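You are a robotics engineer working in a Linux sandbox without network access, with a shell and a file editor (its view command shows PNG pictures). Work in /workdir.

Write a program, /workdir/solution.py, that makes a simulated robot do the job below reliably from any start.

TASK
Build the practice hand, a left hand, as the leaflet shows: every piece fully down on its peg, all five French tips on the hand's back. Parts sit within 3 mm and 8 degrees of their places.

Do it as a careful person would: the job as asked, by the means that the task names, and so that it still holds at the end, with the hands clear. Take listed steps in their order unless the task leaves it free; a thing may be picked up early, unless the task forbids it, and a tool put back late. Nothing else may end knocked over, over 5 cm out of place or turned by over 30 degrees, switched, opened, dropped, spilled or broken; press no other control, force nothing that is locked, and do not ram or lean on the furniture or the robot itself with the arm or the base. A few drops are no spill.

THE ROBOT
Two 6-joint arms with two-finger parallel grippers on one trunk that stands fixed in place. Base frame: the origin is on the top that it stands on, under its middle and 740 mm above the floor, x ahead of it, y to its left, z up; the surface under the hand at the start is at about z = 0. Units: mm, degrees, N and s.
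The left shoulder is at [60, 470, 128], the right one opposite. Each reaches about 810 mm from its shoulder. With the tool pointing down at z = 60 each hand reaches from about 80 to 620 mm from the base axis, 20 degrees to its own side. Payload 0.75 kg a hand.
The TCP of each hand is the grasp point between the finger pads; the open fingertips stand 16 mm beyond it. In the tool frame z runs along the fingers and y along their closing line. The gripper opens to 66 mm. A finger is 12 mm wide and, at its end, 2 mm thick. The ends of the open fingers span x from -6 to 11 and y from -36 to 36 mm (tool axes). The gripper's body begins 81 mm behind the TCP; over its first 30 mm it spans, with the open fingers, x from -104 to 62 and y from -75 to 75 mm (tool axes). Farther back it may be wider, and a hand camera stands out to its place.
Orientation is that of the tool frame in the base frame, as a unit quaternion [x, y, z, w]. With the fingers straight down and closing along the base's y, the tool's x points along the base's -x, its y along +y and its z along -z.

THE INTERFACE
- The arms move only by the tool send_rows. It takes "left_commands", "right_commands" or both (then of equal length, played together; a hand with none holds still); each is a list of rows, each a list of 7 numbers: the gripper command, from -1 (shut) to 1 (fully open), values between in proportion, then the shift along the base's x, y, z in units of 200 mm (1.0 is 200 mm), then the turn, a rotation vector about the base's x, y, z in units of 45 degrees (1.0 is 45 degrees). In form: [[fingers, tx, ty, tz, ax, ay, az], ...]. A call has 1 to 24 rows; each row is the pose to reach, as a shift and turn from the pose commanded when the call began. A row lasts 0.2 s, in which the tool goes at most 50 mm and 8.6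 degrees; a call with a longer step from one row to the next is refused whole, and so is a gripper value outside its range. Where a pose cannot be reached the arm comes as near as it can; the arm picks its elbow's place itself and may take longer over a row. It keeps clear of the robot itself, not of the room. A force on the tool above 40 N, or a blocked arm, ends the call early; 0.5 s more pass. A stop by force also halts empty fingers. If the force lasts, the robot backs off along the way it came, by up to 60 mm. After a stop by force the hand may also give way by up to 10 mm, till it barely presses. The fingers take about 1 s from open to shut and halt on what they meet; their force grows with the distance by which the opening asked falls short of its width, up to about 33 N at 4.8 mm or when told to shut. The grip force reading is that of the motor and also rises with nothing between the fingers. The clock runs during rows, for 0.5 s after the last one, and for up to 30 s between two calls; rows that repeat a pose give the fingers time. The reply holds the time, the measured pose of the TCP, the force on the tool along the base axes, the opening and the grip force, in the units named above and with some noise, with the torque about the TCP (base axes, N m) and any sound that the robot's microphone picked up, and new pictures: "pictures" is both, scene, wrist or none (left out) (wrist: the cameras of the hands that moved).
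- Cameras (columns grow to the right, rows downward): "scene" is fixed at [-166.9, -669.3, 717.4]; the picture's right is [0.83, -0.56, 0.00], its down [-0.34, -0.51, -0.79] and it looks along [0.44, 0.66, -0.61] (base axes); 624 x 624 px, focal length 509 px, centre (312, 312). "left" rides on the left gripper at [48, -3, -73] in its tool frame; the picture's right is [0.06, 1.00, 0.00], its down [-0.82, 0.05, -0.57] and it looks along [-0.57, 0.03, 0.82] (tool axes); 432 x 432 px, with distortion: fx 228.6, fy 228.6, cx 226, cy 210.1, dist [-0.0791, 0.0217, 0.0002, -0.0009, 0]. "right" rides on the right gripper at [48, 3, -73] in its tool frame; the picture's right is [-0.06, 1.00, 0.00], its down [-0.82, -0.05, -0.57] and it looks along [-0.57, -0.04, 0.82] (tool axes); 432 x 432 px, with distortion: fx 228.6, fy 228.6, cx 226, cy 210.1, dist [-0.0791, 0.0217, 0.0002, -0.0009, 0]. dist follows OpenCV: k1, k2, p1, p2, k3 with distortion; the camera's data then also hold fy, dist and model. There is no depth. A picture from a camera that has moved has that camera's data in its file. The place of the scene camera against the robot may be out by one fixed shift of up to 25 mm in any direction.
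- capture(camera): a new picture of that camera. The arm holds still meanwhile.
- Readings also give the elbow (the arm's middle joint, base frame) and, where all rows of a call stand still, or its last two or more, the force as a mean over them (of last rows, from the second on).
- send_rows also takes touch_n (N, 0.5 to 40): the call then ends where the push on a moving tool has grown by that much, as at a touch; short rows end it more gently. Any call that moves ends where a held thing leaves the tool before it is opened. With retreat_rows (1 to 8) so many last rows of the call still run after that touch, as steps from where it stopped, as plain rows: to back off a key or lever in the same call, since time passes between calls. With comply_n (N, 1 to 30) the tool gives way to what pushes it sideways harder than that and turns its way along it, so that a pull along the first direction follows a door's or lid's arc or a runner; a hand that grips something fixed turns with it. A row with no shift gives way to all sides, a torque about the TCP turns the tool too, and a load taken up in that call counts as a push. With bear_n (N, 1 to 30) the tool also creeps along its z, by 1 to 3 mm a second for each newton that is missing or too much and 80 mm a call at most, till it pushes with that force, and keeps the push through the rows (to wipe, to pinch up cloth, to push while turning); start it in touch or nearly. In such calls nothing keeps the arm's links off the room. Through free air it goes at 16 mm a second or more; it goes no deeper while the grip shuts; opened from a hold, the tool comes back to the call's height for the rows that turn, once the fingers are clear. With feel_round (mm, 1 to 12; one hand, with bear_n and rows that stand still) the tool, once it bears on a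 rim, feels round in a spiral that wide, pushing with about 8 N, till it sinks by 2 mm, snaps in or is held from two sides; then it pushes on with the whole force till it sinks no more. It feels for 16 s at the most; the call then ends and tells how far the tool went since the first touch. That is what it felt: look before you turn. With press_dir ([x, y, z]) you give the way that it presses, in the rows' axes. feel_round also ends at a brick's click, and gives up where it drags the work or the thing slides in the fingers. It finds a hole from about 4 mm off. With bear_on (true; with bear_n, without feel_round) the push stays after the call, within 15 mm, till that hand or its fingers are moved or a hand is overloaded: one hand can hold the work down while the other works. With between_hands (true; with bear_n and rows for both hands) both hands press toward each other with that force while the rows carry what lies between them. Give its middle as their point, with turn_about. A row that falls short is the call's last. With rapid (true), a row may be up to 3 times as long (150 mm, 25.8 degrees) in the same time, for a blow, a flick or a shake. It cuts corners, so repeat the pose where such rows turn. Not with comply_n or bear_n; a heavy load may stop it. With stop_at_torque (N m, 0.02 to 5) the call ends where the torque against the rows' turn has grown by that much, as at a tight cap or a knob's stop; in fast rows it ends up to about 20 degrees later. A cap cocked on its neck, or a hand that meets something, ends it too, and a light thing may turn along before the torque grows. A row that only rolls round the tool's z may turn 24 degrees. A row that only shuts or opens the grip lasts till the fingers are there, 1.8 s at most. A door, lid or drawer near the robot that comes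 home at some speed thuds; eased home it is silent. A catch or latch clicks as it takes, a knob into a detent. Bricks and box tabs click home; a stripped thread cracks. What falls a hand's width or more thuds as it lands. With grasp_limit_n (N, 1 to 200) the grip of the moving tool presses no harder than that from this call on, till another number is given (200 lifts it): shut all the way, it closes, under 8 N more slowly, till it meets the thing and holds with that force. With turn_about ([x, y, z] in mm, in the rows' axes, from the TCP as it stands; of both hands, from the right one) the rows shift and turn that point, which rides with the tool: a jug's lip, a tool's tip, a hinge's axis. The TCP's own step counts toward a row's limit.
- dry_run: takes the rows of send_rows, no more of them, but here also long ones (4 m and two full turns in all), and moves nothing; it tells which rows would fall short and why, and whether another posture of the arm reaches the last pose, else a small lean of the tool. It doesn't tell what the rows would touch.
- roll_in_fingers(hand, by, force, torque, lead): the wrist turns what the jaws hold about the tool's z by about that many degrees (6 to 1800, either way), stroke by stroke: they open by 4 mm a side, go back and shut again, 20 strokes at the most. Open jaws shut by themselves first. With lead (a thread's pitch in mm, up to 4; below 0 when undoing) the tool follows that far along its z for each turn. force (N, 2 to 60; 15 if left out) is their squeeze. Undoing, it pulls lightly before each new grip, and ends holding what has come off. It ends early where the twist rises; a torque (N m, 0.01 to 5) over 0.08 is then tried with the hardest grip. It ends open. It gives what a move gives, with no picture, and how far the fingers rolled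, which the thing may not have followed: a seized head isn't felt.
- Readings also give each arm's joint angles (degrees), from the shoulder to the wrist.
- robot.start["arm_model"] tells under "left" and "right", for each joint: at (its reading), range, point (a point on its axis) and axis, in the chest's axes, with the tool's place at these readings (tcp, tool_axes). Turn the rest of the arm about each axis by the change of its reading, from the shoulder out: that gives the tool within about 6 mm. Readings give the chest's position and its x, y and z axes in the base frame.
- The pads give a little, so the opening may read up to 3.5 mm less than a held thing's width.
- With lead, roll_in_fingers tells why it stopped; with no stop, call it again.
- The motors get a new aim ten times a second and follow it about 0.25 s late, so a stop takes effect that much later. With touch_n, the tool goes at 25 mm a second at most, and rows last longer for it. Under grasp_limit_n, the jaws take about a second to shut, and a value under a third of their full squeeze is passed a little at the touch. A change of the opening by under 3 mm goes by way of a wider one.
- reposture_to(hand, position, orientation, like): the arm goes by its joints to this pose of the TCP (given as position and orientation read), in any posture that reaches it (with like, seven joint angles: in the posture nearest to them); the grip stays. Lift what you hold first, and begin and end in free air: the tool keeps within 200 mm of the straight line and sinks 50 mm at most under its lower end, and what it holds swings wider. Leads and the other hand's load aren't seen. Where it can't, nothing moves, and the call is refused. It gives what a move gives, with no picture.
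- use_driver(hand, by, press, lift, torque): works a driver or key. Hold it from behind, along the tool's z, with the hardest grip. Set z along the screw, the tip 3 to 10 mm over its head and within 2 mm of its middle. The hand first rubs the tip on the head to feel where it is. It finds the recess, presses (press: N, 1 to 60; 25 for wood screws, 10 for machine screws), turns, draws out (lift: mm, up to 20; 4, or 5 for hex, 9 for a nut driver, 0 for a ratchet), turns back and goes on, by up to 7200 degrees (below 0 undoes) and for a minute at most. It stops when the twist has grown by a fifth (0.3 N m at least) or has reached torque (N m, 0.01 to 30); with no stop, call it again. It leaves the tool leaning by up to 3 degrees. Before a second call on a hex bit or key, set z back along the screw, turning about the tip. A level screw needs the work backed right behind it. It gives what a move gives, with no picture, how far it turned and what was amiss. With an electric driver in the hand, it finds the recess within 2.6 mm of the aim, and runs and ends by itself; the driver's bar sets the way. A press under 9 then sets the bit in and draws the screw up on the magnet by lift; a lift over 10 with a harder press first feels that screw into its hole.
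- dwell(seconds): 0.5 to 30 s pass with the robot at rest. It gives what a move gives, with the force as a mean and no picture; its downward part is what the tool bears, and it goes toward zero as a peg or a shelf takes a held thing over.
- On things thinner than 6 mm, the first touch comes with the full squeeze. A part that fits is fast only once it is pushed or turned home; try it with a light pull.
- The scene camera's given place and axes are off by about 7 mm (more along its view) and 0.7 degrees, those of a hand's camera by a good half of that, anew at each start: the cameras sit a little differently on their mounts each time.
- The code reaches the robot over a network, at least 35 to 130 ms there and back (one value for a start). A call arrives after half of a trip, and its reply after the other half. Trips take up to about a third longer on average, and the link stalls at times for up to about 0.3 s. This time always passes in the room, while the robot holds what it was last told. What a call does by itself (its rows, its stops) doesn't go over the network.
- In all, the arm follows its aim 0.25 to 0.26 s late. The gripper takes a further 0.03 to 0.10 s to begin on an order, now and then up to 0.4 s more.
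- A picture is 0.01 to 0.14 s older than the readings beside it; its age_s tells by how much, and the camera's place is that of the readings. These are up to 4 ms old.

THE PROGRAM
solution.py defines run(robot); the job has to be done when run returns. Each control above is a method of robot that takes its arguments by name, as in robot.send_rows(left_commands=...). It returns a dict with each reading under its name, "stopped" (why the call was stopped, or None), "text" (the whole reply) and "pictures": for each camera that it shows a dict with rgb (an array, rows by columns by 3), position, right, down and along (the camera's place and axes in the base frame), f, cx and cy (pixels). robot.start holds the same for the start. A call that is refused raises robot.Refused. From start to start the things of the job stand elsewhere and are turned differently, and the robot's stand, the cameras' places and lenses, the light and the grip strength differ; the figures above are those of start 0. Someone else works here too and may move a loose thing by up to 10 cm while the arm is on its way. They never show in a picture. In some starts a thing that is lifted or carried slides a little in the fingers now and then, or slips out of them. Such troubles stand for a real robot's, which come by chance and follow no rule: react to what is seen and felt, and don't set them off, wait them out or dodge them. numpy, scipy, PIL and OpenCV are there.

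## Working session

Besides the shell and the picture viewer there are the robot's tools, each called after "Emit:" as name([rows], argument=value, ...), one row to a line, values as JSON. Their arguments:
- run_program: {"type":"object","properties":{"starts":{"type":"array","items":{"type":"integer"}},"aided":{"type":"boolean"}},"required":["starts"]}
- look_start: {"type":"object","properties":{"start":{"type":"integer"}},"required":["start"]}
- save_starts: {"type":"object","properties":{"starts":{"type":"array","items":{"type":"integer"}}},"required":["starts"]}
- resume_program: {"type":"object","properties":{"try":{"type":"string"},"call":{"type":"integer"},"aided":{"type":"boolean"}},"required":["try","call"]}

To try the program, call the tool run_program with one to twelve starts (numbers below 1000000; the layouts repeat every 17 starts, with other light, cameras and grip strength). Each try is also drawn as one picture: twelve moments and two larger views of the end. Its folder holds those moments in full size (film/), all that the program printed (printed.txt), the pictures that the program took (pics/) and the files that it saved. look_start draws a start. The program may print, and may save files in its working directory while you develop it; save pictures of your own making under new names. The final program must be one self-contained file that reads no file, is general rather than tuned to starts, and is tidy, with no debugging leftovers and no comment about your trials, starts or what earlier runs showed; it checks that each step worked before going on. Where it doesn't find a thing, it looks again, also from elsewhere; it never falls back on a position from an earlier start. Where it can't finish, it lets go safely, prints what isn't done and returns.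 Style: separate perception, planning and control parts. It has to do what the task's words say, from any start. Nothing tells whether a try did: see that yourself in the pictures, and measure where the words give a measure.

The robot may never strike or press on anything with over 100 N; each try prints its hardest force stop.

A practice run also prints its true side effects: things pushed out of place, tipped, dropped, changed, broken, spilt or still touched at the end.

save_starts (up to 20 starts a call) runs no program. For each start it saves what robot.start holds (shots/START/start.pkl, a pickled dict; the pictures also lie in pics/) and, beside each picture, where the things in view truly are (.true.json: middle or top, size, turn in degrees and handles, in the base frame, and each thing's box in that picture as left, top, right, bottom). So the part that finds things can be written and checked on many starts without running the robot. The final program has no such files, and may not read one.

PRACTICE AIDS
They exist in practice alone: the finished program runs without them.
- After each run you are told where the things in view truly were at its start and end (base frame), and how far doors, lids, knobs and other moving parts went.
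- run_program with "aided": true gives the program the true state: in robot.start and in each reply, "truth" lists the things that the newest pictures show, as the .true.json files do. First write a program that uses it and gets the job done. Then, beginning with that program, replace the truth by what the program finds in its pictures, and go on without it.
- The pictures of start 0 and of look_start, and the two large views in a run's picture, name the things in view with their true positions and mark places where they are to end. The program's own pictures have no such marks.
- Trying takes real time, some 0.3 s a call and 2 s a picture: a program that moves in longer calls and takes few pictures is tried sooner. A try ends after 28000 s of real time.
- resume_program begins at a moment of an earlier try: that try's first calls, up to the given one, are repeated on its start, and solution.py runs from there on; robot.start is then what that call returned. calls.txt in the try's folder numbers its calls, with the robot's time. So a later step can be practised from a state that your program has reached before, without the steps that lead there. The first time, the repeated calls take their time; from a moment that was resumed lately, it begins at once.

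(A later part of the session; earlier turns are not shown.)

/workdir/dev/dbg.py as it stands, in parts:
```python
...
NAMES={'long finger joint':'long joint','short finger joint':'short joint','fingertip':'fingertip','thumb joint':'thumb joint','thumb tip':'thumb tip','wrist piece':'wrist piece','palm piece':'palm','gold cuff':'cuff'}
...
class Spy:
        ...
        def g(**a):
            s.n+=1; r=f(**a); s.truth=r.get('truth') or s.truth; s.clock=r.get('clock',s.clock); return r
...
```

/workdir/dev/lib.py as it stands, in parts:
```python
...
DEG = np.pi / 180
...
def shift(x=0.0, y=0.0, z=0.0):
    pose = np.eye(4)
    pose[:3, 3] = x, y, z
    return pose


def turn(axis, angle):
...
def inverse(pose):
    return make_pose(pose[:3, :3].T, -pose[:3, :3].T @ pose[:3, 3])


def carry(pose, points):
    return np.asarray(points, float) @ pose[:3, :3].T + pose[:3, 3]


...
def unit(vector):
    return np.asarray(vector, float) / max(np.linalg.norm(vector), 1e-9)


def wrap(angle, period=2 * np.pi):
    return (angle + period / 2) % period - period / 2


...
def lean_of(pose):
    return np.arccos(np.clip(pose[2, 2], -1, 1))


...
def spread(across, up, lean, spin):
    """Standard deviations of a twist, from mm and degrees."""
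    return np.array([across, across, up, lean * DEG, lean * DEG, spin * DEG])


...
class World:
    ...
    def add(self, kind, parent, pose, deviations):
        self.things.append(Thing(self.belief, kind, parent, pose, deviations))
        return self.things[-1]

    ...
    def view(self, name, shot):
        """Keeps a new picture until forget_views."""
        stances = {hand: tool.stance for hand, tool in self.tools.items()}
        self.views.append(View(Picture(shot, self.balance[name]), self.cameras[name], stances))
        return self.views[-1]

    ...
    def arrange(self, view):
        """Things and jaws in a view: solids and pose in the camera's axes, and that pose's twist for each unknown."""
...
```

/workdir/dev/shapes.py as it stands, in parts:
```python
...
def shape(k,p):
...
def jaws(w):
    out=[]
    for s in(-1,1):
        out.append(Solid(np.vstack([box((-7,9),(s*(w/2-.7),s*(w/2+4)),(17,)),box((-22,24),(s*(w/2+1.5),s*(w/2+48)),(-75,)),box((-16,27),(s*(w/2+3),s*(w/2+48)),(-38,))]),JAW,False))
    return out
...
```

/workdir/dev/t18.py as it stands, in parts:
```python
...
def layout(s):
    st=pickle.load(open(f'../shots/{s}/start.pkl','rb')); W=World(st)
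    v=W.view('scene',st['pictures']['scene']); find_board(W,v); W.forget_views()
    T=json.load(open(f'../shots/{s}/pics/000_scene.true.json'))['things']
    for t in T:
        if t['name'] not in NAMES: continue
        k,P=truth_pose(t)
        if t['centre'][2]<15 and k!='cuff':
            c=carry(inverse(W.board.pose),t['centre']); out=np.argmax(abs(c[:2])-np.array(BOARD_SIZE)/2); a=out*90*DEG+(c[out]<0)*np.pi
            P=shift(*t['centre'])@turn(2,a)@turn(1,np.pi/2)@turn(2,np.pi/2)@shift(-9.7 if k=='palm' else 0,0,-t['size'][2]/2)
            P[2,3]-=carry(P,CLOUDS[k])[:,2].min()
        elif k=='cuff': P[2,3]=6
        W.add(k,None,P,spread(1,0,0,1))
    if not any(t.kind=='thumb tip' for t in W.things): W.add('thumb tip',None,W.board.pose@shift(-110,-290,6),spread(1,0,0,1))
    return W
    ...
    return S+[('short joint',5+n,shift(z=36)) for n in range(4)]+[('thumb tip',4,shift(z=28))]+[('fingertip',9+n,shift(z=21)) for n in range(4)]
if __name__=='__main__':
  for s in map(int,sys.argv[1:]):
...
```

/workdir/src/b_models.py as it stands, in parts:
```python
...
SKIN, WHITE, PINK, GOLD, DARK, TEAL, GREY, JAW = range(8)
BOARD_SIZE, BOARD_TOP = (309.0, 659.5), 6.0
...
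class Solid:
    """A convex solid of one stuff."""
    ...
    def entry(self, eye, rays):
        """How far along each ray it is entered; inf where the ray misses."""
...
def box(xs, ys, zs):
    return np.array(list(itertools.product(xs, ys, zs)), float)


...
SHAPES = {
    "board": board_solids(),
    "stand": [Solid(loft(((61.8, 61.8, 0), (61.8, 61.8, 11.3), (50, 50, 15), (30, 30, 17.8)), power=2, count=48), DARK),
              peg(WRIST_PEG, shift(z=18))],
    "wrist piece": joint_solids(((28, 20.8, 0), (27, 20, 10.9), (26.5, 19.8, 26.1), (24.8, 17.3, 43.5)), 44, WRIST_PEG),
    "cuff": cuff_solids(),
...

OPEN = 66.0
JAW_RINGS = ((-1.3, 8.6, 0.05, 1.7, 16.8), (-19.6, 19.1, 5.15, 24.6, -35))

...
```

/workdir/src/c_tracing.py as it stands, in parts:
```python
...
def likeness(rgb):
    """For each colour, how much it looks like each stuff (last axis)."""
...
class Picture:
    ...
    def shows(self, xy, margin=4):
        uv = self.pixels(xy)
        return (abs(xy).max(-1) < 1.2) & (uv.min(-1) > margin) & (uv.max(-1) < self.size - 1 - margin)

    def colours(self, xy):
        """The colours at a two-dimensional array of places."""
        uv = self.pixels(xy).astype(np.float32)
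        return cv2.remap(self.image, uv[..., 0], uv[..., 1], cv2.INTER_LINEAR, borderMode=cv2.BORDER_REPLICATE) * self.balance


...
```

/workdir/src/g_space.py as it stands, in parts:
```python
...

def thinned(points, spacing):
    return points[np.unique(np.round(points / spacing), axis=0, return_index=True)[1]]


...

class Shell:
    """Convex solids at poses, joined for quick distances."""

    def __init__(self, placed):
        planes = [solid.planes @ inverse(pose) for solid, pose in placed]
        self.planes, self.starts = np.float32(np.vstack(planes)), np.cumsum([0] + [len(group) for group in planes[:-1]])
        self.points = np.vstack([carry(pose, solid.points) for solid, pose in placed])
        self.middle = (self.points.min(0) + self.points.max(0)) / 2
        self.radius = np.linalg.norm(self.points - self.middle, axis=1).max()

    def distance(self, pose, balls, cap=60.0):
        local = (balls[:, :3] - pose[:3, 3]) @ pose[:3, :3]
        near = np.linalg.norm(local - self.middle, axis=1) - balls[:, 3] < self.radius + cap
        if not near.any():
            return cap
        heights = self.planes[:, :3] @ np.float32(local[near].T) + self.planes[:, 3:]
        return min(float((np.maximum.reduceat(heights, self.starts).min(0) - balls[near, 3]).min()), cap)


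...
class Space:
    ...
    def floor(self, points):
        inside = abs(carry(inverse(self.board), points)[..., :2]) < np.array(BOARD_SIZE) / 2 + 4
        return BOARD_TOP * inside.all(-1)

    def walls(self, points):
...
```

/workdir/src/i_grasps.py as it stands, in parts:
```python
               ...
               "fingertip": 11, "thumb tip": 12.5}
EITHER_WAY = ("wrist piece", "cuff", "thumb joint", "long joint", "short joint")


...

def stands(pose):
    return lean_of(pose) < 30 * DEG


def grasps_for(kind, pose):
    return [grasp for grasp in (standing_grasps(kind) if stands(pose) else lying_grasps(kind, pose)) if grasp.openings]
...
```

Emit:
run_program(starts=[0,1,3,4,5,7,8,13,14], aided=true)

```text
start 0: the program ran to its end; ended at 75 s after 49 calls; force stops 0; side effects: none; picture: runs/015_start0/film.png
truly, at the start (base frame, mm): wrist piece middle [278.0, -154.0, 37.0], turned 104.0 degrees; gold cuff middle [110.0, -168.0, 12.0], turned 102.0 degrees; palm piece middle [438.0, -290.0, 14.0], turned -91.0 degrees; long finger joint middle [133.0, 217.0, 30.0], turned -114.0 degrees; short finger joint middle [103.0, 144.0, 22.0], turned -138.0 degrees; fingertip middle [129.0, 0.0, 22.0], turned -22.0 degrees; long finger joint middle [277.0, 123.0, 30.0], turned 0.0 degrees; short finger joint middle [77.0, 274.0, 22.0], turned -171.0 degrees; fingertip middle [136.0, -73.0, 22.0], turned -47.0 degrees; long finger joint middle [204.0, 371.0, 24.0], turned -155.0 degrees; short finger joint middle [64.0, 118.0, 22.0], turned 24.0 degrees; fingertip middle [251.0, 392.0, 16.0], turned 44.0 degrees; long finger joint middle [298.0, 344.0, 9.0], turned -1.0 degrees; short finger joint middle [36.0, 170.0, 16.0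], turned -162.0 degrees; fingertip middle [188.0, -46.0, 22.0], turned 23.0 degrees; thumb joint middle [176.0, 21.0, 26.0], turned -127.0 degrees
truly, at the end (base frame, mm): wrist piece middle [278.0, -154.0, 37.0], turned 104.0 degrees; gold cuff middle [110.0, -168.0, 12.0], turned 102.0 degrees; palm piece middle [438.0, -290.0, 14.0], turned -91.0 degrees; long finger joint middle [133.0, 217.0, 30.0], turned -114.0 degrees; short finger joint middle [103.0, 144.0, 22.0], turned -138.0 degrees; fingertip middle [129.0, 0.0, 22.0], turned -22.0 degrees; long finger joint middle [277.0, 123.0, 30.0], turned 0.0 degrees; short finger joint middle [77.0, 274.0, 22.0], turned -171.0 degrees; fingertip middle [136.0, -73.0, 22.0], turned -47.0 degrees; long finger joint middle [204.0, 371.0, 24.0], turned -155.0 degrees; short finger joint middle [64.0, 118.0, 22.0], turned 24.0 degrees; fingertip middle [251.0, 392.0, 16.0], turned 44.0 degrees; long finger joint middle [298.0, 344.0, 9.0], turned -1.0 degrees; short finger joint middle [36.0, 170.0, 16.0], turned -162.0 degrees; fingertip middle [188.0, -46.0, 22.0], turned 23.0 degrees; thumb joint middle [176.0, 21.0, 26.0], turned -127.0 degrees
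23 0.65
saved state 49

start 1: the program ran to its end; ended at 74 s after 49 calls; force stops 0; side effects: none; picture: runs/015_start1/film.png
truly, at the start (base frame, mm): wrist piece middle [300.0, -127.0, 37.0], turned -87.0 degrees; gold cuff middle [217.0, -206.0, 12.0], turned -101.0 degrees; palm piece middle [325.0, -252.0, 56.0], turned -90.0 degrees; long finger joint middle [415.0, 187.0, 30.0], turned 5.0 degrees; short finger joint middle [315.0, 171.0, 22.0], turned 175.0 degrees; fingertip middle [167.0, 125.0, 22.0], turned 135.0 degrees; long finger joint middle [120.0, 171.0, 30.0], turned 70.0 degrees; short finger joint middle [446.0, 315.0, 16.0], turned -177.0 degrees; fingertip middle [376.0, 127.0, 22.0], turned -96.0 degrees; long finger joint middle [178.0, -54.0, 30.0], turned 151.0 degrees; short finger joint middle [197.0, -96.0, 22.0], turned -128.0 degrees; fingertip middle [187.0, 78.0, 22.0], turned 114.0 degrees; long finger joint middle [113.0, 249.0, 30.0], turned -131.0 degrees; short finger joint middle [451.0, 352.0, 8.0], turned -91.0 degrees; fingertip middle [334.0, 309.0, 22.0], turned -97.0 degrees; thumb joint middle [139.0, -121.0, 26.0], turned -43.0 degrees
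truly, at the end (base frame, mm): wrist piece middle [300.0, -127.0, 37.0], turned -87.0 degrees; gold cuff middle [217.0, -206.0, 12.0], turned -101.0 degrees; palm piece middle [325.0, -252.0, 56.0], turned -90.0 degrees; long finger joint middle [415.0, 187.0, 30.0], turned 5.0 degrees; short finger joint middle [315.0, 171.0, 22.0], turned 175.0 degrees; fingertip middle [167.0, 125.0, 22.0], turned 135.0 degrees; long finger joint middle [120.0, 171.0, 30.0], turned 70.0 degrees; short finger joint middle [446.0, 315.0, 16.0], turned -177.0 degrees; fingertip middle [376.0, 127.0, 22.0], turned -96.0 degrees; long finger joint middle [178.0, -54.0, 30.0], turned 151.0 degrees; short finger joint middle [197.0, -96.0, 22.0], turned -128.0 degrees; fingertip middle [187.0, 78.0, 22.0], turned 114.0 degrees; long finger joint middle [113.0, 249.0, 30.0], turned -131.0 degrees; short finger joint middle [451.0, 352.0, 8.0], turned -91.0 degrees; fingertip middle [334.0, 309.0, 22.0], turned -97.0 degrees; thumb joint middle [139.0, -121.0, 26.0], turned -43.0 degrees
23 0.62
saved state 49

start 3: the program ran to its end; ended at 82 s after 51 calls; force stops 0; side effects: none; picture: runs/015_start3/film.png
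truly, at the start (base frame, mm): wrist piece middle [235.0, -145.0, 37.0], turned -90.0 degrees; gold cuff middle [155.0, -314.0, 12.0], turned -177.0 degrees; palm piece middle [294.0, -247.0, 56.0], turned 57.0 degrees; long finger joint middle [115.0, 189.0, 30.0], turned -40.0 degrees; short finger joint middle [174.0, 74.0, 22.0], turned 142.0 degrees; fingertip middle [242.0, 412.0, 16.0], turned 17.0 degrees; long finger joint middle [364.0, 84.0, 30.0], turned 14.0 degrees; short finger joint middle [87.0, -72.0, 22.0], turned -75.0 degrees; fingertip middle [34.0, 181.0, 8.0], turned -95.0 degrees; long finger joint middle [194.0, 208.0, 30.0], turned -107.0 degrees; short finger joint middle [31.0, 255.0, 8.0], turned 99.0 degrees; fingertip middle [247.0, 336.0, 8.0], turned -176.0 degrees; long finger joint middle [278.0, 231.0, 30.0], turned -90.0 degrees; short finger joint middle [171.0, -225.0, 22.0], turned -137.0 degrees; fingertip middle [95.0, 14.0, 22.0], turned 36.0 degrees; thumb joint middle [197.0, 134.0, 26.0], turned -49.0 degrees
truly, at the end (base frame, mm): wrist piece middle [235.0, -145.0, 37.0], turned -90.0 degrees; gold cuff middle [155.0, -314.0, 12.0], turned -177.0 degrees; palm piece middle [294.0, -247.0, 56.0], turned 57.0 degrees; long finger joint middle [115.0, 189.0, 30.0], turned -40.0 degrees; short finger joint middle [174.0, 74.0, 22.0], turned 142.0 degrees; fingertip middle [242.0, 412.0, 16.0], turned 17.0 degrees; long finger joint middle [364.0, 84.0, 30.0], turned 14.0 degrees; short finger joint middle [87.0, -72.0, 22.0], turned -75.0 degrees; fingertip middle [34.0, 181.0, 8.0], turned -95.0 degrees; long finger joint middle [194.0, 208.0, 30.0], turned -107.0 degrees; short finger joint middle [31.0, 255.0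, 8.0], turned 99.0 degrees; fingertip middle [247.0, 336.0, 8.0], turned -176.0 degrees; long finger joint middle [278.0, 231.0, 30.0], turned -90.0 degrees; short finger joint middle [171.0, -225.0, 22.0], turned -137.0 degrees; fingertip middle [95.0, 14.0, 22.0], turned 36.0 degrees; thumb joint middle [197.0, 134.0, 26.0], turned -49.0 degrees
23 0.67
saved state 51

start 4: the program ran to its end; ended at 85 s after 49 calls; force stops 0; side effects: none; picture: runs/015_start4/film.png
truly, at the start (base frame, mm): wrist piece middle [262.0, -62.0, 37.0], turned 35.0 degrees; gold cuff middle [163.0, -215.0, 12.0], turned -173.0 degrees; palm piece middle [326.0, -195.0, 56.0], turned 98.0 degrees; long finger joint middle [209.0, 355.0, 24.0], turned -85.0 degrees; short finger joint middle [208.0, 285.0, 22.0], turned -110.0 degrees; fingertip middle [382.0, 104.0, 22.0], turned 49.0 degrees; long finger joint middle [465.0, -119.0, 30.0], turned 41.0 degrees; short finger joint middle [403.0, 270.0, 22.0], turned 172.0 degrees; fingertip middle [279.0, 304.0, 22.0], turned 151.0 degrees; long finger joint middle [189.0, -81.0, 30.0], turned 30.0 degrees; short finger joint middle [204.0, 63.0, 22.0], turned 161.0 degrees; fingertip middle [276.0, -144.0, 22.0], turned 27.0 degrees; long finger joint middle [365.0, 277.0, 30.0], turned 0.0 degrees; short finger joint middle [400.0, 381.0, 16.0], turned 160.0 degrees; fingertip middle [452.0, 215.0, 22.0], turned -68.0 degrees; thumb joint middle [280.0, 57.0, 26.0], turned 74.0 degrees
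truly, at the end (base frame, mm): wrist piece middle [262.0, -62.0, 37.0], turned 35.0 degrees; gold cuff middle [163.0, -215.0, 12.0], turned -173.0 degrees; palm piece middle [326.0, -195.0, 56.0], turned 98.0 degrees; long finger joint middle [209.0, 355.0, 24.0], turned -85.0 degrees; short finger joint middle [208.0, 285.0, 22.0], turned -110.0 degrees; fingertip middle [382.0, 104.0, 22.0], turned 49.0 degrees; long finger joint middle [465.0, -119.0, 30.0], turned 41.0 degrees; short finger joint middle [403.0, 270.0, 22.0], turned 172.0 degrees; fingertip middle [279.0, 304.0, 22.0], turned 151.0 degrees; short finger joint middle [204.0, 63.0, 22.0], turned 161.0 degrees; fingertip middle [276.0, -144.0, 22.0], turned 27.0 degrees; long finger joint middle [365.0, 277.0, 30.0], turned 0.0 degrees; short finger joint middle [400.0, 381.0, 16.0], turned 160.0 degrees; fingertip middle [452.0, 215.0, 22.0], turned -68.0 degrees; thumb joint middle [280.0, 57.0, 26.0], turned 74.0 degrees; thumb tip middle [202.0, -301.0, 24.0], turned 6.0 degrees
23 0.76
saved state 49

start 5: the program ran to its end; ended at 75 s after 49 calls; force stops 0; side effects: none; picture: runs/015_start5/film.png
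truly, at the start (base frame, mm): wrist piece middle [280.0, -128.0, 37.0], turned -121.0 degrees; gold cuff middle [58.0, -240.0, 12.0], turned 159.0 degrees; palm piece middle [351.0, -292.0, 56.0], turned 136.0 degrees; long finger joint middle [270.0, 124.0, 30.0], turned -39.0 degrees; short finger joint middle [177.0, -51.0, 22.0], turned -26.0 degrees; fingertip middle [102.0, 24.0, 22.0], turned 29.0 degrees; long finger joint middle [172.0, 261.0, 30.0], turned -26.0 degrees; short finger joint middle [182.0, 76.0, 22.0], turned 106.0 degrees; fingertip middle [82.0, -16.0, 22.0], turned 53.0 degrees; long finger joint middle [208.0, 344.0, 9.0], turned -176.0 degrees; short finger joint middle [349.0, 354.0, 16.0], turned 80.0 degrees; fingertip middle [101.0, 152.0, 22.0], turned 29.0 degrees; long finger joint middle [104.0, 211.0, 30.0], turned 141.0 degrees; short finger joint middle [181.0, -159.0, 22.0], turned -142.0 degrees; fingertip middle [180.0, -100.0, 22.0], turned 69.0 degrees; thumb joint middle [193.0, 134.0, 26.0], turned 70.0 degrees
truly, at the end (base frame, mm): wrist piece middle [280.0, -128.0, 37.0], turned -121.0 degrees; gold cuff middle [58.0, -240.0, 12.0], turned 159.0 degrees; palm piece middle [351.0, -292.0, 56.0], turned 136.0 degrees; long finger joint middle [270.0, 124.0, 30.0], turned -39.0 degrees; short finger joint middle [177.0, -51.0, 22.0], turned -26.0 degrees; fingertip middle [102.0, 24.0, 22.0], turned 29.0 degrees; long finger joint middle [172.0, 261.0, 30.0], turned -26.0 degrees; short finger joint middle [182.0, 76.0, 22.0], turned 106.0 degrees; fingertip middle [82.0, -16.0, 22.0], turned 53.0 degrees; long finger joint middle [208.0, 344.0, 9.0], turned -176.0 degrees; short finger joint middle [349.0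, 354.0, 16.0], turned 80.0 degrees; fingertip middle [101.0, 152.0, 22.0], turned 29.0 degrees; long finger joint middle [104.0, 211.0, 30.0], turned 141.0 degrees; short finger joint middle [181.0, -159.0, 22.0], turned -142.0 degrees; fingertip middle [180.0, -100.0, 22.0], turned 69.0 degrees; thumb joint middle [193.0, 134.0, 26.0], turned 70.0 degrees
23 0.68
saved state 49

start 7: the program ran to its end; ended at 82 s after 51 calls; force stops 0; side effects: none; picture: runs/015_start7/film.png
truly, at the start (base frame, mm): wrist piece middle [300.0, -135.0, 37.0], turned -133.0 degrees; gold cuff middle [181.0, -314.0, 12.0], turned 169.0 degrees; palm piece middle [329.0, -276.0, 56.0], turned -15.0 degrees; long finger joint middle [163.0, 19.0, 30.0], turned 77.0 degrees; short finger joint middle [277.0, 143.0, 22.0], turned -57.0 degrees; fingertip middle [136.0, 186.0, 22.0], turned -72.0 degrees; long finger joint middle [250.0, 238.0, 30.0], turned -35.0 degrees; short finger joint middle [142.0, 349.0, 8.0], turned 8.0 degrees; fingertip middle [102.0, 248.0, 22.0], turned -109.0 degrees; long finger joint middle [461.0, 329.0, 24.0], turned 89.0 degrees; short finger joint middle [261.0, 394.0, 16.0], turned 124.0 degrees; fingertip middle [87.0, -47.0, 22.0], turned -9.0 degrees; long finger joint middle [230.0, -187.0, 30.0], turned -162.0 degrees; fingertip middle [20.0, 201.0, 7.0], turned 124.0 degrees; thumb joint middle [186.0, 117.0, 26.0], turned 157.0 degrees; thumb tip middle [173.0, -161.0, 24.0], turned 49.0 degrees
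truly, at the end (base frame, mm): wrist piece middle [300.0, -135.0, 37.0], turned -133.0 degrees; gold cuff middle [181.0, -314.0, 12.0], turned 169.0 degrees; palm piece middle [329.0, -276.0, 56.0], turned -15.0 degrees; long finger joint middle [163.0, 19.0, 30.0], turned 77.0 degrees; short finger joint middle [277.0, 143.0, 22.0], turned -57.0 degrees; fingertip middle [136.0, 186.0, 22.0], turned -72.0 degrees; long finger joint middle [250.0, 238.0, 30.0], turned -35.0 degrees; short finger joint middle [142.0, 349.0, 8.0], turned 8.0 degrees; fingertip middle [102.0, 248.0, 22.0], turned -109.0 degrees; long finger joint middle [461.0, 329.0, 24.0], turned 89.0 degrees; short finger joint middle [261.0, 394.0, 16.0], turned 124.0 degrees; fingertip middle [87.0, -47.0, 22.0], turned -9.0 degrees; long finger joint middle [230.0, -187.0, 30.0], turned -162.0 degrees; short finger joint middle [63.0, 236.0, 22.0], turned 27.0 degrees; fingertip middle [20.0, 201.0, 7.0], turned 124.0 degrees; thumb joint middle [186.0, 117.0, 26.0], turned 157.0 degrees
23 0.7
saved state 51

start 8: the program ran to its end; ended at 71 s after 49 calls; force stops 0; side effects: none; picture: runs/015_start8/film.png
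truly, at the start (base frame, mm): wrist piece middle [267.0, -31.0, 37.0], turned -67.0 degrees; gold cuff middle [377.0, -112.0, 12.0], turned -47.0 degrees; palm piece middle [409.0, -187.0, 56.0], turned 180.0 degrees; long finger joint middle [381.0, 246.0, 30.0], turned 32.0 degrees; short finger joint middle [176.0, 367.0, 22.0], turned 179.0 degrees; fingertip middle [320.0, 282.0, 22.0], turned -62.0 degrees; long finger joint middle [400.0, 360.0, 30.0], turned -100.0 degrees; short finger joint middle [191.0, 246.0, 22.0], turned -141.0 degrees; fingertip middle [468.0, 360.0, 22.0], turned 19.0 degrees; long finger joint middle [84.0, 323.0, 24.0], turned 116.0 degrees; short finger joint middle [205.0, -53.0, 22.0], turned 35.0 degrees; fingertip middle [496.0, 304.0, 8.0], turned 78.0 degrees; long finger joint middle [309.0, 153.0, 30.0], turned -117.0 degrees; short finger joint middle [209.0, 338.0, 22.0], turned 27.0 degrees; fingertip middle [138.0, 182.0, 8.0], turned -90.0 degrees; thumb joint middle [204.0, 141.0, 26.0], turned 98.0 degrees
truly, at the end (base frame, mm): wrist piece middle [267.0, -31.0, 37.0], turned -67.0 degrees; gold cuff middle [377.0, -112.0, 12.0], turned -47.0 degrees; palm piece middle [409.0, -187.0, 56.0], turned 180.0 degrees; long finger joint middle [381.0, 246.0, 30.0], turned 32.0 degrees; short finger joint middle [176.0, 367.0, 22.0], turned 179.0 degrees; fingertip middle [320.0, 282.0, 22.0], turned -62.0 degrees; long finger joint middle [400.0, 360.0, 30.0], turned -100.0 degrees; short finger joint middle [191.0, 246.0, 22.0], turned -141.0 degrees; fingertip middle [468.0, 360.0, 22.0], turned 19.0 degrees; long finger joint middle [84.0, 323.0, 24.0], turned 116.0 degrees; short finger joint middle [205.0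, -53.0, 22.0], turned 35.0 degrees; fingertip middle [496.0, 304.0, 8.0], turned 78.0 degrees; long finger joint middle [309.0, 153.0, 30.0], turned -117.0 degrees; short finger joint middle [209.0, 338.0, 22.0], turned 27.0 degrees; fingertip middle [138.0, 182.0, 8.0], turned -90.0 degrees; thumb joint middle [204.0, 141.0, 26.0], turned 98.0 degrees
23 0.69
saved state 49

start 13: the program ran to its end; ended at 82 s after 49 calls; force stops 0; side effects: none; picture: runs/015_start13/film.png
truly, at the start (base frame, mm): wrist piece middle [305.0, -124.0, 37.0], turned 95.0 degrees; gold cuff middle [171.0, -262.0, 12.0], turned 68.0 degrees; palm piece middle [405.0, -294.0, 56.0], turned 105.0 degrees; long finger joint middle [226.0, 213.0, 30.0], turned -134.0 degrees; short finger joint middle [270.0, 365.0, 16.0], turned -151.0 degrees; fingertip middle [384.0, 148.0, 22.0], turned -114.0 degrees; long finger joint middle [457.0, 270.0, 30.0], turned 40.0 degrees; short finger joint middle [408.0, 81.0, 22.0], turned -118.0 degrees; fingertip middle [92.0, 311.0, 16.0], turned -153.0 degrees; long finger joint middle [203.0, 269.0, 30.0], turned -138.0 degrees; short finger joint middle [236.0, 4.0, 22.0], turned -78.0 degrees; fingertip middle [217.0, -123.0, 22.0], turned 155.0 degrees; long finger joint middle [199.0, 95.0, 30.0], turned -109.0 degrees; short finger joint middle [193.0, 51.0, 22.0], turned -170.0 degrees; fingertip middle [481.0, 370.0, 16.0], turned -80.0 degrees; thumb joint middle [131.0, 122.0, 11.0], turned -90.0 degrees
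truly, at the end (base frame, mm): wrist piece middle [305.0, -124.0, 37.0], turned 95.0 degrees; gold cuff middle [171.0, -262.0, 12.0], turned 68.0 degrees; palm piece middle [405.0, -294.0, 56.0], turned 105.0 degrees; long finger joint middle [226.0, 213.0, 30.0], turned -134.0 degrees; short finger joint middle [270.0, 365.0, 16.0], turned -151.0 degrees; fingertip middle [384.0, 148.0, 22.0], turned -114.0 degrees; long finger joint middle [457.0, 270.0, 30.0], turned 40.0 degrees; short finger joint middle [408.0, 81.0, 22.0], turned -118.0 degrees; fingertip middle [92.0, 311.0, 16.0], turned -153.0 degrees; long finger joint middle [203.0, 269.0, 30.0], turned -138.0 degrees; short finger joint middle [236.0, 4.0, 22.0], turned -78.0 degrees; fingertip middle [217.0, -123.0, 22.0], turned 155.0 degrees; long finger joint middle [199.0, 95.0, 30.0], turned -109.0 degrees; short finger joint middle [193.0, 51.0, 22.0], turned -170.0 degrees; thumb joint middle [131.0, 122.0, 11.0], turned -90.0 degrees; thumb tip middle [187.0, -193.0, 24.0], turned -13.0 degrees
23 0.51
saved state 49

start 14: the program ran to its end; ended at 76 s after 49 calls; force stops 0; side effects: none; picture: runs/015_start14/film.png
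truly, at the start (base frame, mm): wrist piece middle [279.0, -150.0, 37.0], turned -11.0 degrees; gold cuff middle [106.0, -297.0, 12.0], turned 99.0 degrees; palm piece middle [311.0, -322.0, 56.0], turned -171.0 degrees; long finger joint middle [145.0, 40.0, 30.0], turned -3.0 degrees; short finger joint middle [34.0, 181.0, 8.0], turned 81.0 degrees; fingertip middle [155.0, 336.0, 8.0], turned -180.0 degrees; long finger joint middle [274.0, 165.0, 30.0], turned 43.0 degrees; short finger joint middle [191.0, 167.0, 22.0], turned 102.0 degrees; fingertip middle [363.0, -19.0, 22.0], turned 27.0 degrees; long finger joint middle [268.0, 388.0, 24.0], turned -180.0 degrees; short finger joint middle [357.0, 279.0, 22.0], turned 44.0 degrees; fingertip middle [214.0, 320.0, 22.0], turned -19.0 degrees; long finger joint middle [200.0, 278.0, 30.0], turned -90.0 degrees; short finger joint middle [30.0, -108.0, 8.0], turned -94.0 degrees; fingertip middle [109.0, 25.0, 22.0], turned -54.0 degrees; thumb joint middle [101.0, 133.0, 26.0], turned 123.0 degrees
truly, at the end (base frame, mm): wrist piece middle [279.0, -150.0, 37.0], turned -11.0 degrees; gold cuff middle [106.0, -297.0, 12.0], turned 99.0 degrees; palm piece middle [311.0, -322.0, 56.0], turned -171.0 degrees; long finger joint middle [145.0, 40.0, 30.0], turned -3.0 degrees; short finger joint middle [34.0, 181.0, 8.0], turned 81.0 degrees; fingertip middle [155.0, 336.0, 8.0], turned -180.0 degrees; long finger joint middle [274.0, 165.0, 30.0], turned 43.0 degrees; short finger joint middle [191.0, 167.0, 22.0], turned 102.0 degrees; fingertip middle [363.0, -19.0, 22.0], turned 27.0 degrees; long finger joint middle [268.0, 388.0, 24.0], turned -180.0 degrees; short finger joint middle [357.0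, 279.0, 22.0], turned 44.0 degrees; fingertip middle [214.0, 320.0, 22.0], turned -19.0 degrees; long finger joint middle [200.0, 278.0, 30.0], turned -90.0 degrees; short finger joint middle [30.0, -108.0, 8.0], turned -94.0 degrees; fingertip middle [109.0, 25.0, 22.0], turned -54.0 degrees; thumb joint middle [101.0, 133.0, 26.0], turned 123.0 degrees
23 0.76
saved state 49
```

```bash
cd /workdir
python - <<'EOF'
p='/workdir/src/b_models.py'; s=open(p).read()
s=s.replace('''OPEN = 66.0
''','''NEEDED = {"wrist piece": 1, "cuff": 1, "palm": 1, "thumb joint": 1, "long joint": 4, "short joint": 4, "thumb tip": 1,
          "fingertip": 4}
EITHER_WAY = ("wrist piece", "cuff", "thumb joint", "long joint", "short joint")
LEAFLET = Solid([(183 + 150 * share + thick, y, 260 * share) for share in (0, 1) for y in (-214, 214) for thick in (0, 8)])


def thinned(points, spacing):
    return points[np.unique(np.round(points / spacing), axis=0, return_index=True)[1]]


def skin_points(solids, spacing):
    """Points all over the solids."""
    points = []
    for solid in solids:
        for a, b, c in solid.points[ConvexHull(solid.points).simplices]:
            count = int(max(np.linalg.norm(a - b), np.linalg.norm(a - c), np.linalg.norm(b - c)) / spacing) + 1
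            points += [(a * i + b * j + c * (count - i - j)) / count for i in range(count + 1) for j in range(count + 1 - i)]
    return thinned(np.array(points), spacing)


CLOUDS = {kind: skin_points(solids, {"stand": 14, "palm": 7, "wrist piece": 8}.get(kind, 5))
          for kind, solids in SHAPES.items() if kind != "board"}
CORNERS = {kind: np.vstack([solid.points for solid in solids]) for kind, solids in SHAPES.items()}
HULLS = {kind: Solid(thinned(cloud, 7)) for kind, cloud in CLOUDS.items()}
MIDDLES = {kind: cloud.mean(0) for kind, cloud in CLOUDS.items()}


def floor_under(board, points, rim=0.0):
    """The height of the board or the table at these points."""
    return BOARD_TOP * (abs(carry(inverse(board), points)[..., :2]) < np.array(BOARD_SIZE) / 2 + rim).all(-1)


def stands(pose):
    return lean_of(pose) < 30 * DEG


OPEN = 66.0
''')
open(p,'w').write(s)
p='/workdir/src/g_space.py'; s=open(p).read()
s=s[:s.index('def thinned(')]+s[s.index('class Shell:'):]
s=s.replace('''        inside = abs(carry(inverse(self.board), points)[..., :2]) < np.array(BOARD_SIZE) / 2 + 4
        return BOARD_TOP * inside.all(-1)
''','''        return floor_under(self.board, points, 4)
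''')
open(p,'w').write(s)
p='/workdir/src/i_grasps.py'; s=open(p).read()
s=s.replace('''EITHER_WAY = ("wrist piece", "cuff", "thumb joint", "long joint", "short joint")
''','').replace('''def stands(pose):
    return lean_of(pose) < 30 * DEG


''','')
open(p,'w').write(s)
EOF
cat >> src/f_finding.py <<'EOF'
class Sight:
    """A view whose place is settled, to be laid flat on the floor. What known things cover counts for nothing."""
    MASK, SPAN = 560, 1.2

    def __init__(self, world, view):
        self.picture, self.pose, self.board = view.picture, view.pose, world.board.pose
        self.jaws = np.ones((self.MASK, self.MASK), np.uint8)
        self.cover(self.jaws, [LEAFLET], inverse(self.pose) @ self.board, 3)
        for key, (solids, pose) in world.arrange(view)[0].items():
            if isinstance(key, tuple):
                self.cover(self.jaws, solids, pose, 5)
        self.leave_out(world.things)

    def leave_out(self, things):
        self.free = self.jaws.copy()
        for thing in things:
            if thing.kind != "board":
                self.cover(self.free, thing.solids, inverse(self.pose) @ thing.pose, 5)

    def cover(self, mask, solids, pose, border):
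        for solid in solids:
            points = carry(pose, solid.points)
            front, behind = points[points[:, 2] > 10], points[points[:, 2] <= 10]
            if len(front):
                share = (front[:, None, 2:] - 10) / (front[:, None, 2:] - behind[:, 2:])
                points = np.vstack([front, (front[:, None] + share * (behind - front[:, None])).reshape(-1, 3)])
                ring = cv2.convexHull(np.int32(self.cells(points[:, :2] / points[:, 2:]).round()))
                cv2.fillConvexPoly(mask, ring, 0)
                cv2.polylines(mask, [ring], True, 0, border)

    def cells(self, xy):
        return np.float32((xy / self.SPAN + 1) * self.MASK / 2)

    def sample(self, points):
        """For a two-dimensional array of points, what the colour is like; all zero where they are not seen."""
        seen = carry(inverse(self.pose), points)
        xy = seen[..., :2] / np.maximum(seen[..., 2:], 1)
        free = cv2.remap(self.free, self.cells(xy), None, cv2.INTER_NEAREST) & self.picture.shows(xy)
        return likeness(self.picture.colours(xy)) * free[..., None]

    def worth(self, place):
        """How much it tells of what is at a place."""
        patch = place + box((-12, 0, 12), (-12, 0, 12), (4, 28))
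        sharpness = 1 / np.linalg.norm(place - self.pose[:3, 3]) / self.picture.pixel
        return np.mean(self.sample(patch[None]).max(2) > 0) ** 4 * min(sharpness, 1.3) ** 2

    def way(self, place):
        return unit(place - self.pose[:3, 3])


def best_sights(sights, place, count=4):
    """The sights that tell most of a place, from different sides, each with its worth."""
    rest, chosen = [(sight, sight.worth(place)) for sight in sights], []
    while rest and len(chosen) < count:
        rest.sort(key=lambda entry: entry[1] * min([0.6] + [np.linalg.norm(entry[0].way(place) - s.way(place)) for s, _ in chosen]))
        chosen.append(rest.pop())
    return [(sight, worth) for sight, worth in chosen if worth > 0.25 * chosen[0][1]]


def level_grid(middle, half, step):
    """Points of a level square or rectangle; the first index runs along y."""
    xs, ys = (middle[n] + step * np.arange(-int(half[n] / step), int(half[n] / step) + 1) for n in (0, 1))
    return np.stack([*np.meshgrid(xs, ys), np.full((len(ys), len(xs)), middle[2])], -1)


def patches(sights, stuffs, least_area, step=3.0):
    """Points of each patch of the table where most sights show these stuffs, the largest patch first."""
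    grid = level_grid((270, 0, 0), (390, 560), step)
    grid[..., 2] = floor_under(sights[0].board, grid) + 6
    pro, contra = np.zeros((2, *grid.shape[:2]))
    for sight in sights:
        like = sight.sample(grid) * (np.linalg.norm(grid - sight.pose[:3, 3], axis=2) * sight.picture.pixel < 2.4)[..., None]
        pro += like[..., stuffs].sum(2) > 0.6
        contra += like[..., TEAL] + like[..., GREY] > 0.8
    found = np.uint8((pro > 0) & (pro >= 1.5 * contra))
    count, labels = cv2.connectedComponents(cv2.morphologyEx(found, cv2.MORPH_CLOSE, np.ones((3, 3), np.uint8)))
    groups = [grid[(labels == n) & (found > 0)] for n in range(1, count)]
    return sorted((group for group in groups if len(group) * step ** 2 >= least_area), key=len, reverse=True)


@functools.lru_cache(None)
def resting(kind, roll):
    """A piece's pose on the floor with its middle over the origin: standing, or lying on the side that the roll gives."""
    poses = [np.eye(4)] if roll is None else [turn(1, pitch * DEG) @ turn(2, roll * DEG) for pitch in range(80, 101)]
    heights = [carry(pose, MIDDLES[kind])[2] - carry(pose, CORNERS[kind])[:, 2].min() for pose in poses]
    pose = poses[np.argmin(heights)]
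    return shift(*(0, 0, min(heights)) - carry(pose, MIDDLES[kind])) @ pose


class Guess:
    """A piece at a place on the floor. Roll and yaw are in degrees."""

    def __init__(self, kind, roll, yaw, place, score=0.0):
        self.kind, self.roll, self.yaw, self.place, self.score = kind, roll, yaw, place, score

    @property
    def pose(self):
        return shift(*self.place) @ turn(2, self.yaw * DEG) @ resting(self.kind, self.roll)


class Matcher:
    """Slides the shadows of pieces over sights laid flat, to find what explains their colours best."""

    def __init__(self, sights, place, half, step):
        self.grid, self.step, self.layers = level_grid(place, (half, half), step), step, []
        board = floor_under(sights[0][0].board, self.grid) > 0
        for sight, worth in sights:
            skin, plain, pink, gold, _, teal, _, _ = np.moveaxis(sight.sample(self.grid), -1, 0)
            floor = teal + plain * ~board
            gains = (skin + 0.5 * pink + 0.3 * gold - floor, plain * board - teal, pink + 0.6 * skin - floor, gold + 0.2 * skin - floor)
            self.layers.append((sight.pose[:3, 3], np.float32(gains) * np.float32(worth * abs(sight.way(place)[2]) * step ** 2)))

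    def match(self, guess, reach):
        """The guess at its best place within reach."""
        margin, pose, corner = int(reach / self.step), guess.pose, self.grid[0, 0]
        solids = [(carry(pose, solid.points), carry(pose, solid.middle), solid.stuff) for solid in SHAPES[guess.kind]]
        scores = np.zeros((2 * margin + 1, 2 * margin + 1), np.float32)
        for eye, gains in self.layers:
            solids.sort(key=lambda solid: -(solid[1] - eye) @ (solid[1] - eye))
            shadows = [((eye + (points - eye) * (eye[2] - corner[2]) / (eye[2] - points[:, 2:]) - corner)[:, :2] / self.step)
                       for points, _, _ in solids]
            low = np.clip(np.vstack(shadows).min(0).astype(int) - 1, margin, len(self.grid) - margin - 2)
            high = np.clip(np.vstack(shadows).max(0).astype(int) + 2, low + 1, len(self.grid) - margin)
            drawn = np.zeros((high - low)[::-1] * 3, np.uint8)
            for shadow, (_, _, stuff) in zip(shadows, solids):
                cv2.fillConvexPoly(drawn, cv2.convexHull(np.int32((shadow - low) * 3 + 1.5)), stuff + 1)
            for stuff in {solid[2] for solid in solids}:
                share = cv2.resize(np.float32(drawn == stuff + 1), tuple(high - low), interpolation=cv2.INTER_AREA)
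                window = gains[stuff, low[1] - margin:high[1] + margin, low[0] - margin:high[0] + margin]
                scores += cv2.matchTemplate(window, share, cv2.TM_CCORR)
        _, score, _, at = cv2.minMaxLoc(scores)
        return Guess(guess.kind, guess.roll, guess.yaw, guess.place + np.r_[np.subtract(at, margin), 0] * self.step, score)


def best_of(guesses):
    return max(guesses, key=lambda guess: guess.score)


def first_guesses(sights, place, kinds):
    """For each kind, the best guess that it stands and the best for each way that it may lie."""
    found = []
    for kind in kinds:
        big = HULLS[kind].radius > 30
        matcher = first_guesses.matcher(big)
        found.append(best_of(matcher.match(Guess(kind, None, yaw, place), 48 if big else 24)
                             for yaw in range(0, 180 if kind in EITHER_WAY else 360, 20 if big else 45)))
    return found
EOF
python - <<'EOF'
p='/workdir/src/f_finding.py'; s=open(p).read()
s=s[:s.index('def first_guesses(')]+'''def rough_guesses(sights, place, kinds, reach, step):
    """For each kind: the best guess that it stands, and the best that it lies either way round."""
    matcher, found = Matcher(sights, place, reach + 50 * step, step), []
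    for kind in kinds:
        yaws = range(0, 180 if kind in EITHER_WAY else 360, 20 if step > 2 else 45)
        found.append(best_of(matcher.match(Guess(kind, None, yaw, place), reach) for yaw in yaws))
        for roll in {"cuff": (), "palm": (90, 270)}.get(kind, (90,)):
            lying = best_of(matcher.match(Guess(kind, roll, yaw, place), reach) for yaw in range(0, 360, 20))
            found += [lying, matcher.match(Guess(kind, roll, lying.yaw + 180, place), reach)]
    return found


def refined(sights, guess):
    big = HULLS[guess.kind].radius > 30
    step, circle = 1.2 if big else 0.7, 180 if guess.kind in EITHER_WAY else 360
    guess.place[2] = floor_under(sights[0][0].board, guess.place, 2)
    matcher = Matcher(sights, guess.place, 110 * step, step)
    guess = matcher.match(guess, 9)
    if not big and guess.roll is None:
        guess = best_of(matcher.match(Guess(guess.kind, None, yaw, guess.place), 3) for yaw in range(0, circle, 20))
    guess = best_of(matcher.match(Guess(guess.kind, guess.roll, guess.yaw + more, guess.place), 3) for more in range(-12, 13, 4))
    if not big and guess.roll is not None:
        guess = best_of(matcher.match(Guess(guess.kind, roll, guess.yaw, guess.place), 3) for roll in range(0, circle, 30))
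    return guess


def recognise(sights, place):
    """Guesses of what is at a place, the best first; sights come with their worth."""
    place = np.r_[place[:2], floor_under(sights[0][0].board, place)]
    big = [kind for kind in NEEDED if HULLS[kind].radius > 30]
    guesses = rough_guesses(sights, place, [kind for kind in NEEDED if kind not in big], 24, 1.5)
    guesses += rough_guesses(sights, place, big, 45, 3)
    guesses.sort(key=lambda guess: -guess.score)
    close = [guess for guess in guesses[:7] if guess.score > 0.72 * guesses[0].score]
    return sorted((refined(sights, guess) for guess in close), key=lambda guess: -guess.score)


'''
open(p,'w').write(s)
EOF
./dev/mk.sh; cat > dev/t20.py <<'EOF'
from dbg import *
import sys,glob,json
def load(s):
    spy,world,workers=pickle.load(open(glob.glob(f'../runs/015_start{s}/state*.pkl')[0],'rb'))
    T=json.load(open(f'../shots/{s}/pics/000_scene.true.json'))['things']
    return world,workers,[t for t in T if t['name'] in NAMES]
if __name__=='__main__':
  for s in map(int,sys.argv[1:]):
    world,workers,T=load(s); t0=time.time()
    S=[Sight(world,v) for v in world.views]
    P=patches(S,[SKIN,GOLD],60); print(s,'patches',[len(p)*9 for p in P],round(time.time()-t0,1))
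    for p in P:
        place=p.mean(0); bs=best_sights(S,place)
        if not bs or np.mean([s_.sample(p[None])[...,[SKIN,GOLD]].sum(2).mean() for s_,_ in bs])<.3: print('  skip',place.round()); continue
        G=recognise(bs,place); g=G[0]; c=carry(g.pose,(CORNERS[g.kind].min(0)+CORNERS[g.kind].max(0))/2)
        t=min(T,key=lambda t:np.linalg.norm(c[:2]-t['centre'][:2]))
        ok=NAMES[t['name']]==g.kind and (g.roll is None)==(t['centre'][2]>15 or g.kind=='cuff')
        dy=wrap(g.yaw-t['yaw'],180 if g.kind in EITHER_WAY else 360)
        if not ok or g.roll is not None or abs(dy)>15 or len(G)>1 and G[1].score>.92*g.score:
            print('  ','ok ' if ok else 'BAD',g.kind,g.roll,g.yaw,c.round(),(c-t['centre']).round(),dy,'w',[round(w,2) for _,w in bs],round(g.score),[(h.kind[:7],h.roll,round(h.score/g.score,2)) for h in G[1:3]])
        world.add(g.kind,None,g.pose,spread(2,0,0,5))
        for s_ in S: s_.leave_out(world.things)
    print('  n',len(world.things)-2,'left',[(len(p)*9,p.mean(0).round()) for p in patches(S,[SKIN,GOLD],60)],'pink',[(len(p)*9,p.mean(0).round()) for p in patches(S,[PINK],300)],round(time.time()-t0,1))
EOF
cd dev; export OMP_NUM_THREADS=1; python t20.py 4 3
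```

```text
4 patches [2700, 2187, 1116, 468, 396, 360, 342, 342, 333, 324, 324, 315, 297, 279, 279, 252, 243, 144, 135, 72] 0.6
   ok  long joint None 92 [206. 356.  24.] [-3.  1. -0.] -3.0 w [np.float64(0.57), np.float64(0.43)] 185 [('short j', None, 0.93), ('fingert', None, 0.86)]
   BAD thumb tip None 4 [ 199. -301.   24.] [ 36. -86.  12.] 177.0 w [np.float64(0.59), np.float64(0.33), np.float64(0.17)] 411 [('fingert', None, 0.75)]
   ok  short joint None 0 [201.  63.  22.] [-3. -0.  0.] 19.0 w [np.float64(0.58), np.float64(0.51), np.float64(0.39), np.float64(0.44)] 523 []
   BAD palm 270 176 [642. 122.  15.] [190. -93.  -7.] -116.0 w [np.float64(0.06)] 18 [('wrist p', 90, 0.98), ('palm', 270, 0.98)]
   BAD palm None 296 [  99. -445.   50.] [ -64. -230.   38.] 109.0 w [np.float64(0.46), np.float64(0.38)] 162 []
  skip [ 328. -430.    6.]
  n 19 left [(72, array([ 328., -430.,    6.]))] pink [(22419, array([ 376., -469.,    6.]))] 13.2
3 patches [2934, 2070, 1188, 441, 414, 378, 360, 351, 342, 324, 324, 315, 279, 243, 243, 234, 189] 0.6
   BAD thumb tip None 176 [ 101. -246.   24.] [-70. -21.   2.] -47.0 w [np.float64(0.63), np.float64(0.5), np.float64(0.27), np.float64(0.58)] 848 [('fingert', None, 0.71)]
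   ok  fingertip 120 176 [ 39. 180.   8.] [ 5. -1.  0.] -89.0 w [np.float64(0.57), np.float64(0.37), np.float64(0.52), np.float64(0.23)] 202 [('fingert', 30, 0.91), ('fingert', None, 0.86)]
   BAD fingertip 150 184 [ 36. 254.   8.] [ 5. -1.  0.] 85.0 w [np.float64(0.54), np.float64(0.34), np.float64(0.4), np.float64(0.33)] 240 [('fingert', 30, 0.97), ('short j', 0, 0.94)]
   ok  fingertip 150 92 [251. 336.   8.] [ 4. -0.  0.] -92.0 w [np.float64(0.55), np.float64(0.29), np.float64(0.48), np.float64(0.19)] 315 [('short j', 0, 0.83), ('fingert', 30, 0.83)]
   ok  short joint None 128 [ 92. -73.  22.] [ 5. -1.  0.] 23.0 w [np.float64(0.6), np.float64(0.51), np.float64(0.45), np.float64(0.39)] 544 []
  n 17 left [] pink [(22392, array([ 288., -470.,    6.]))] 13.5
```

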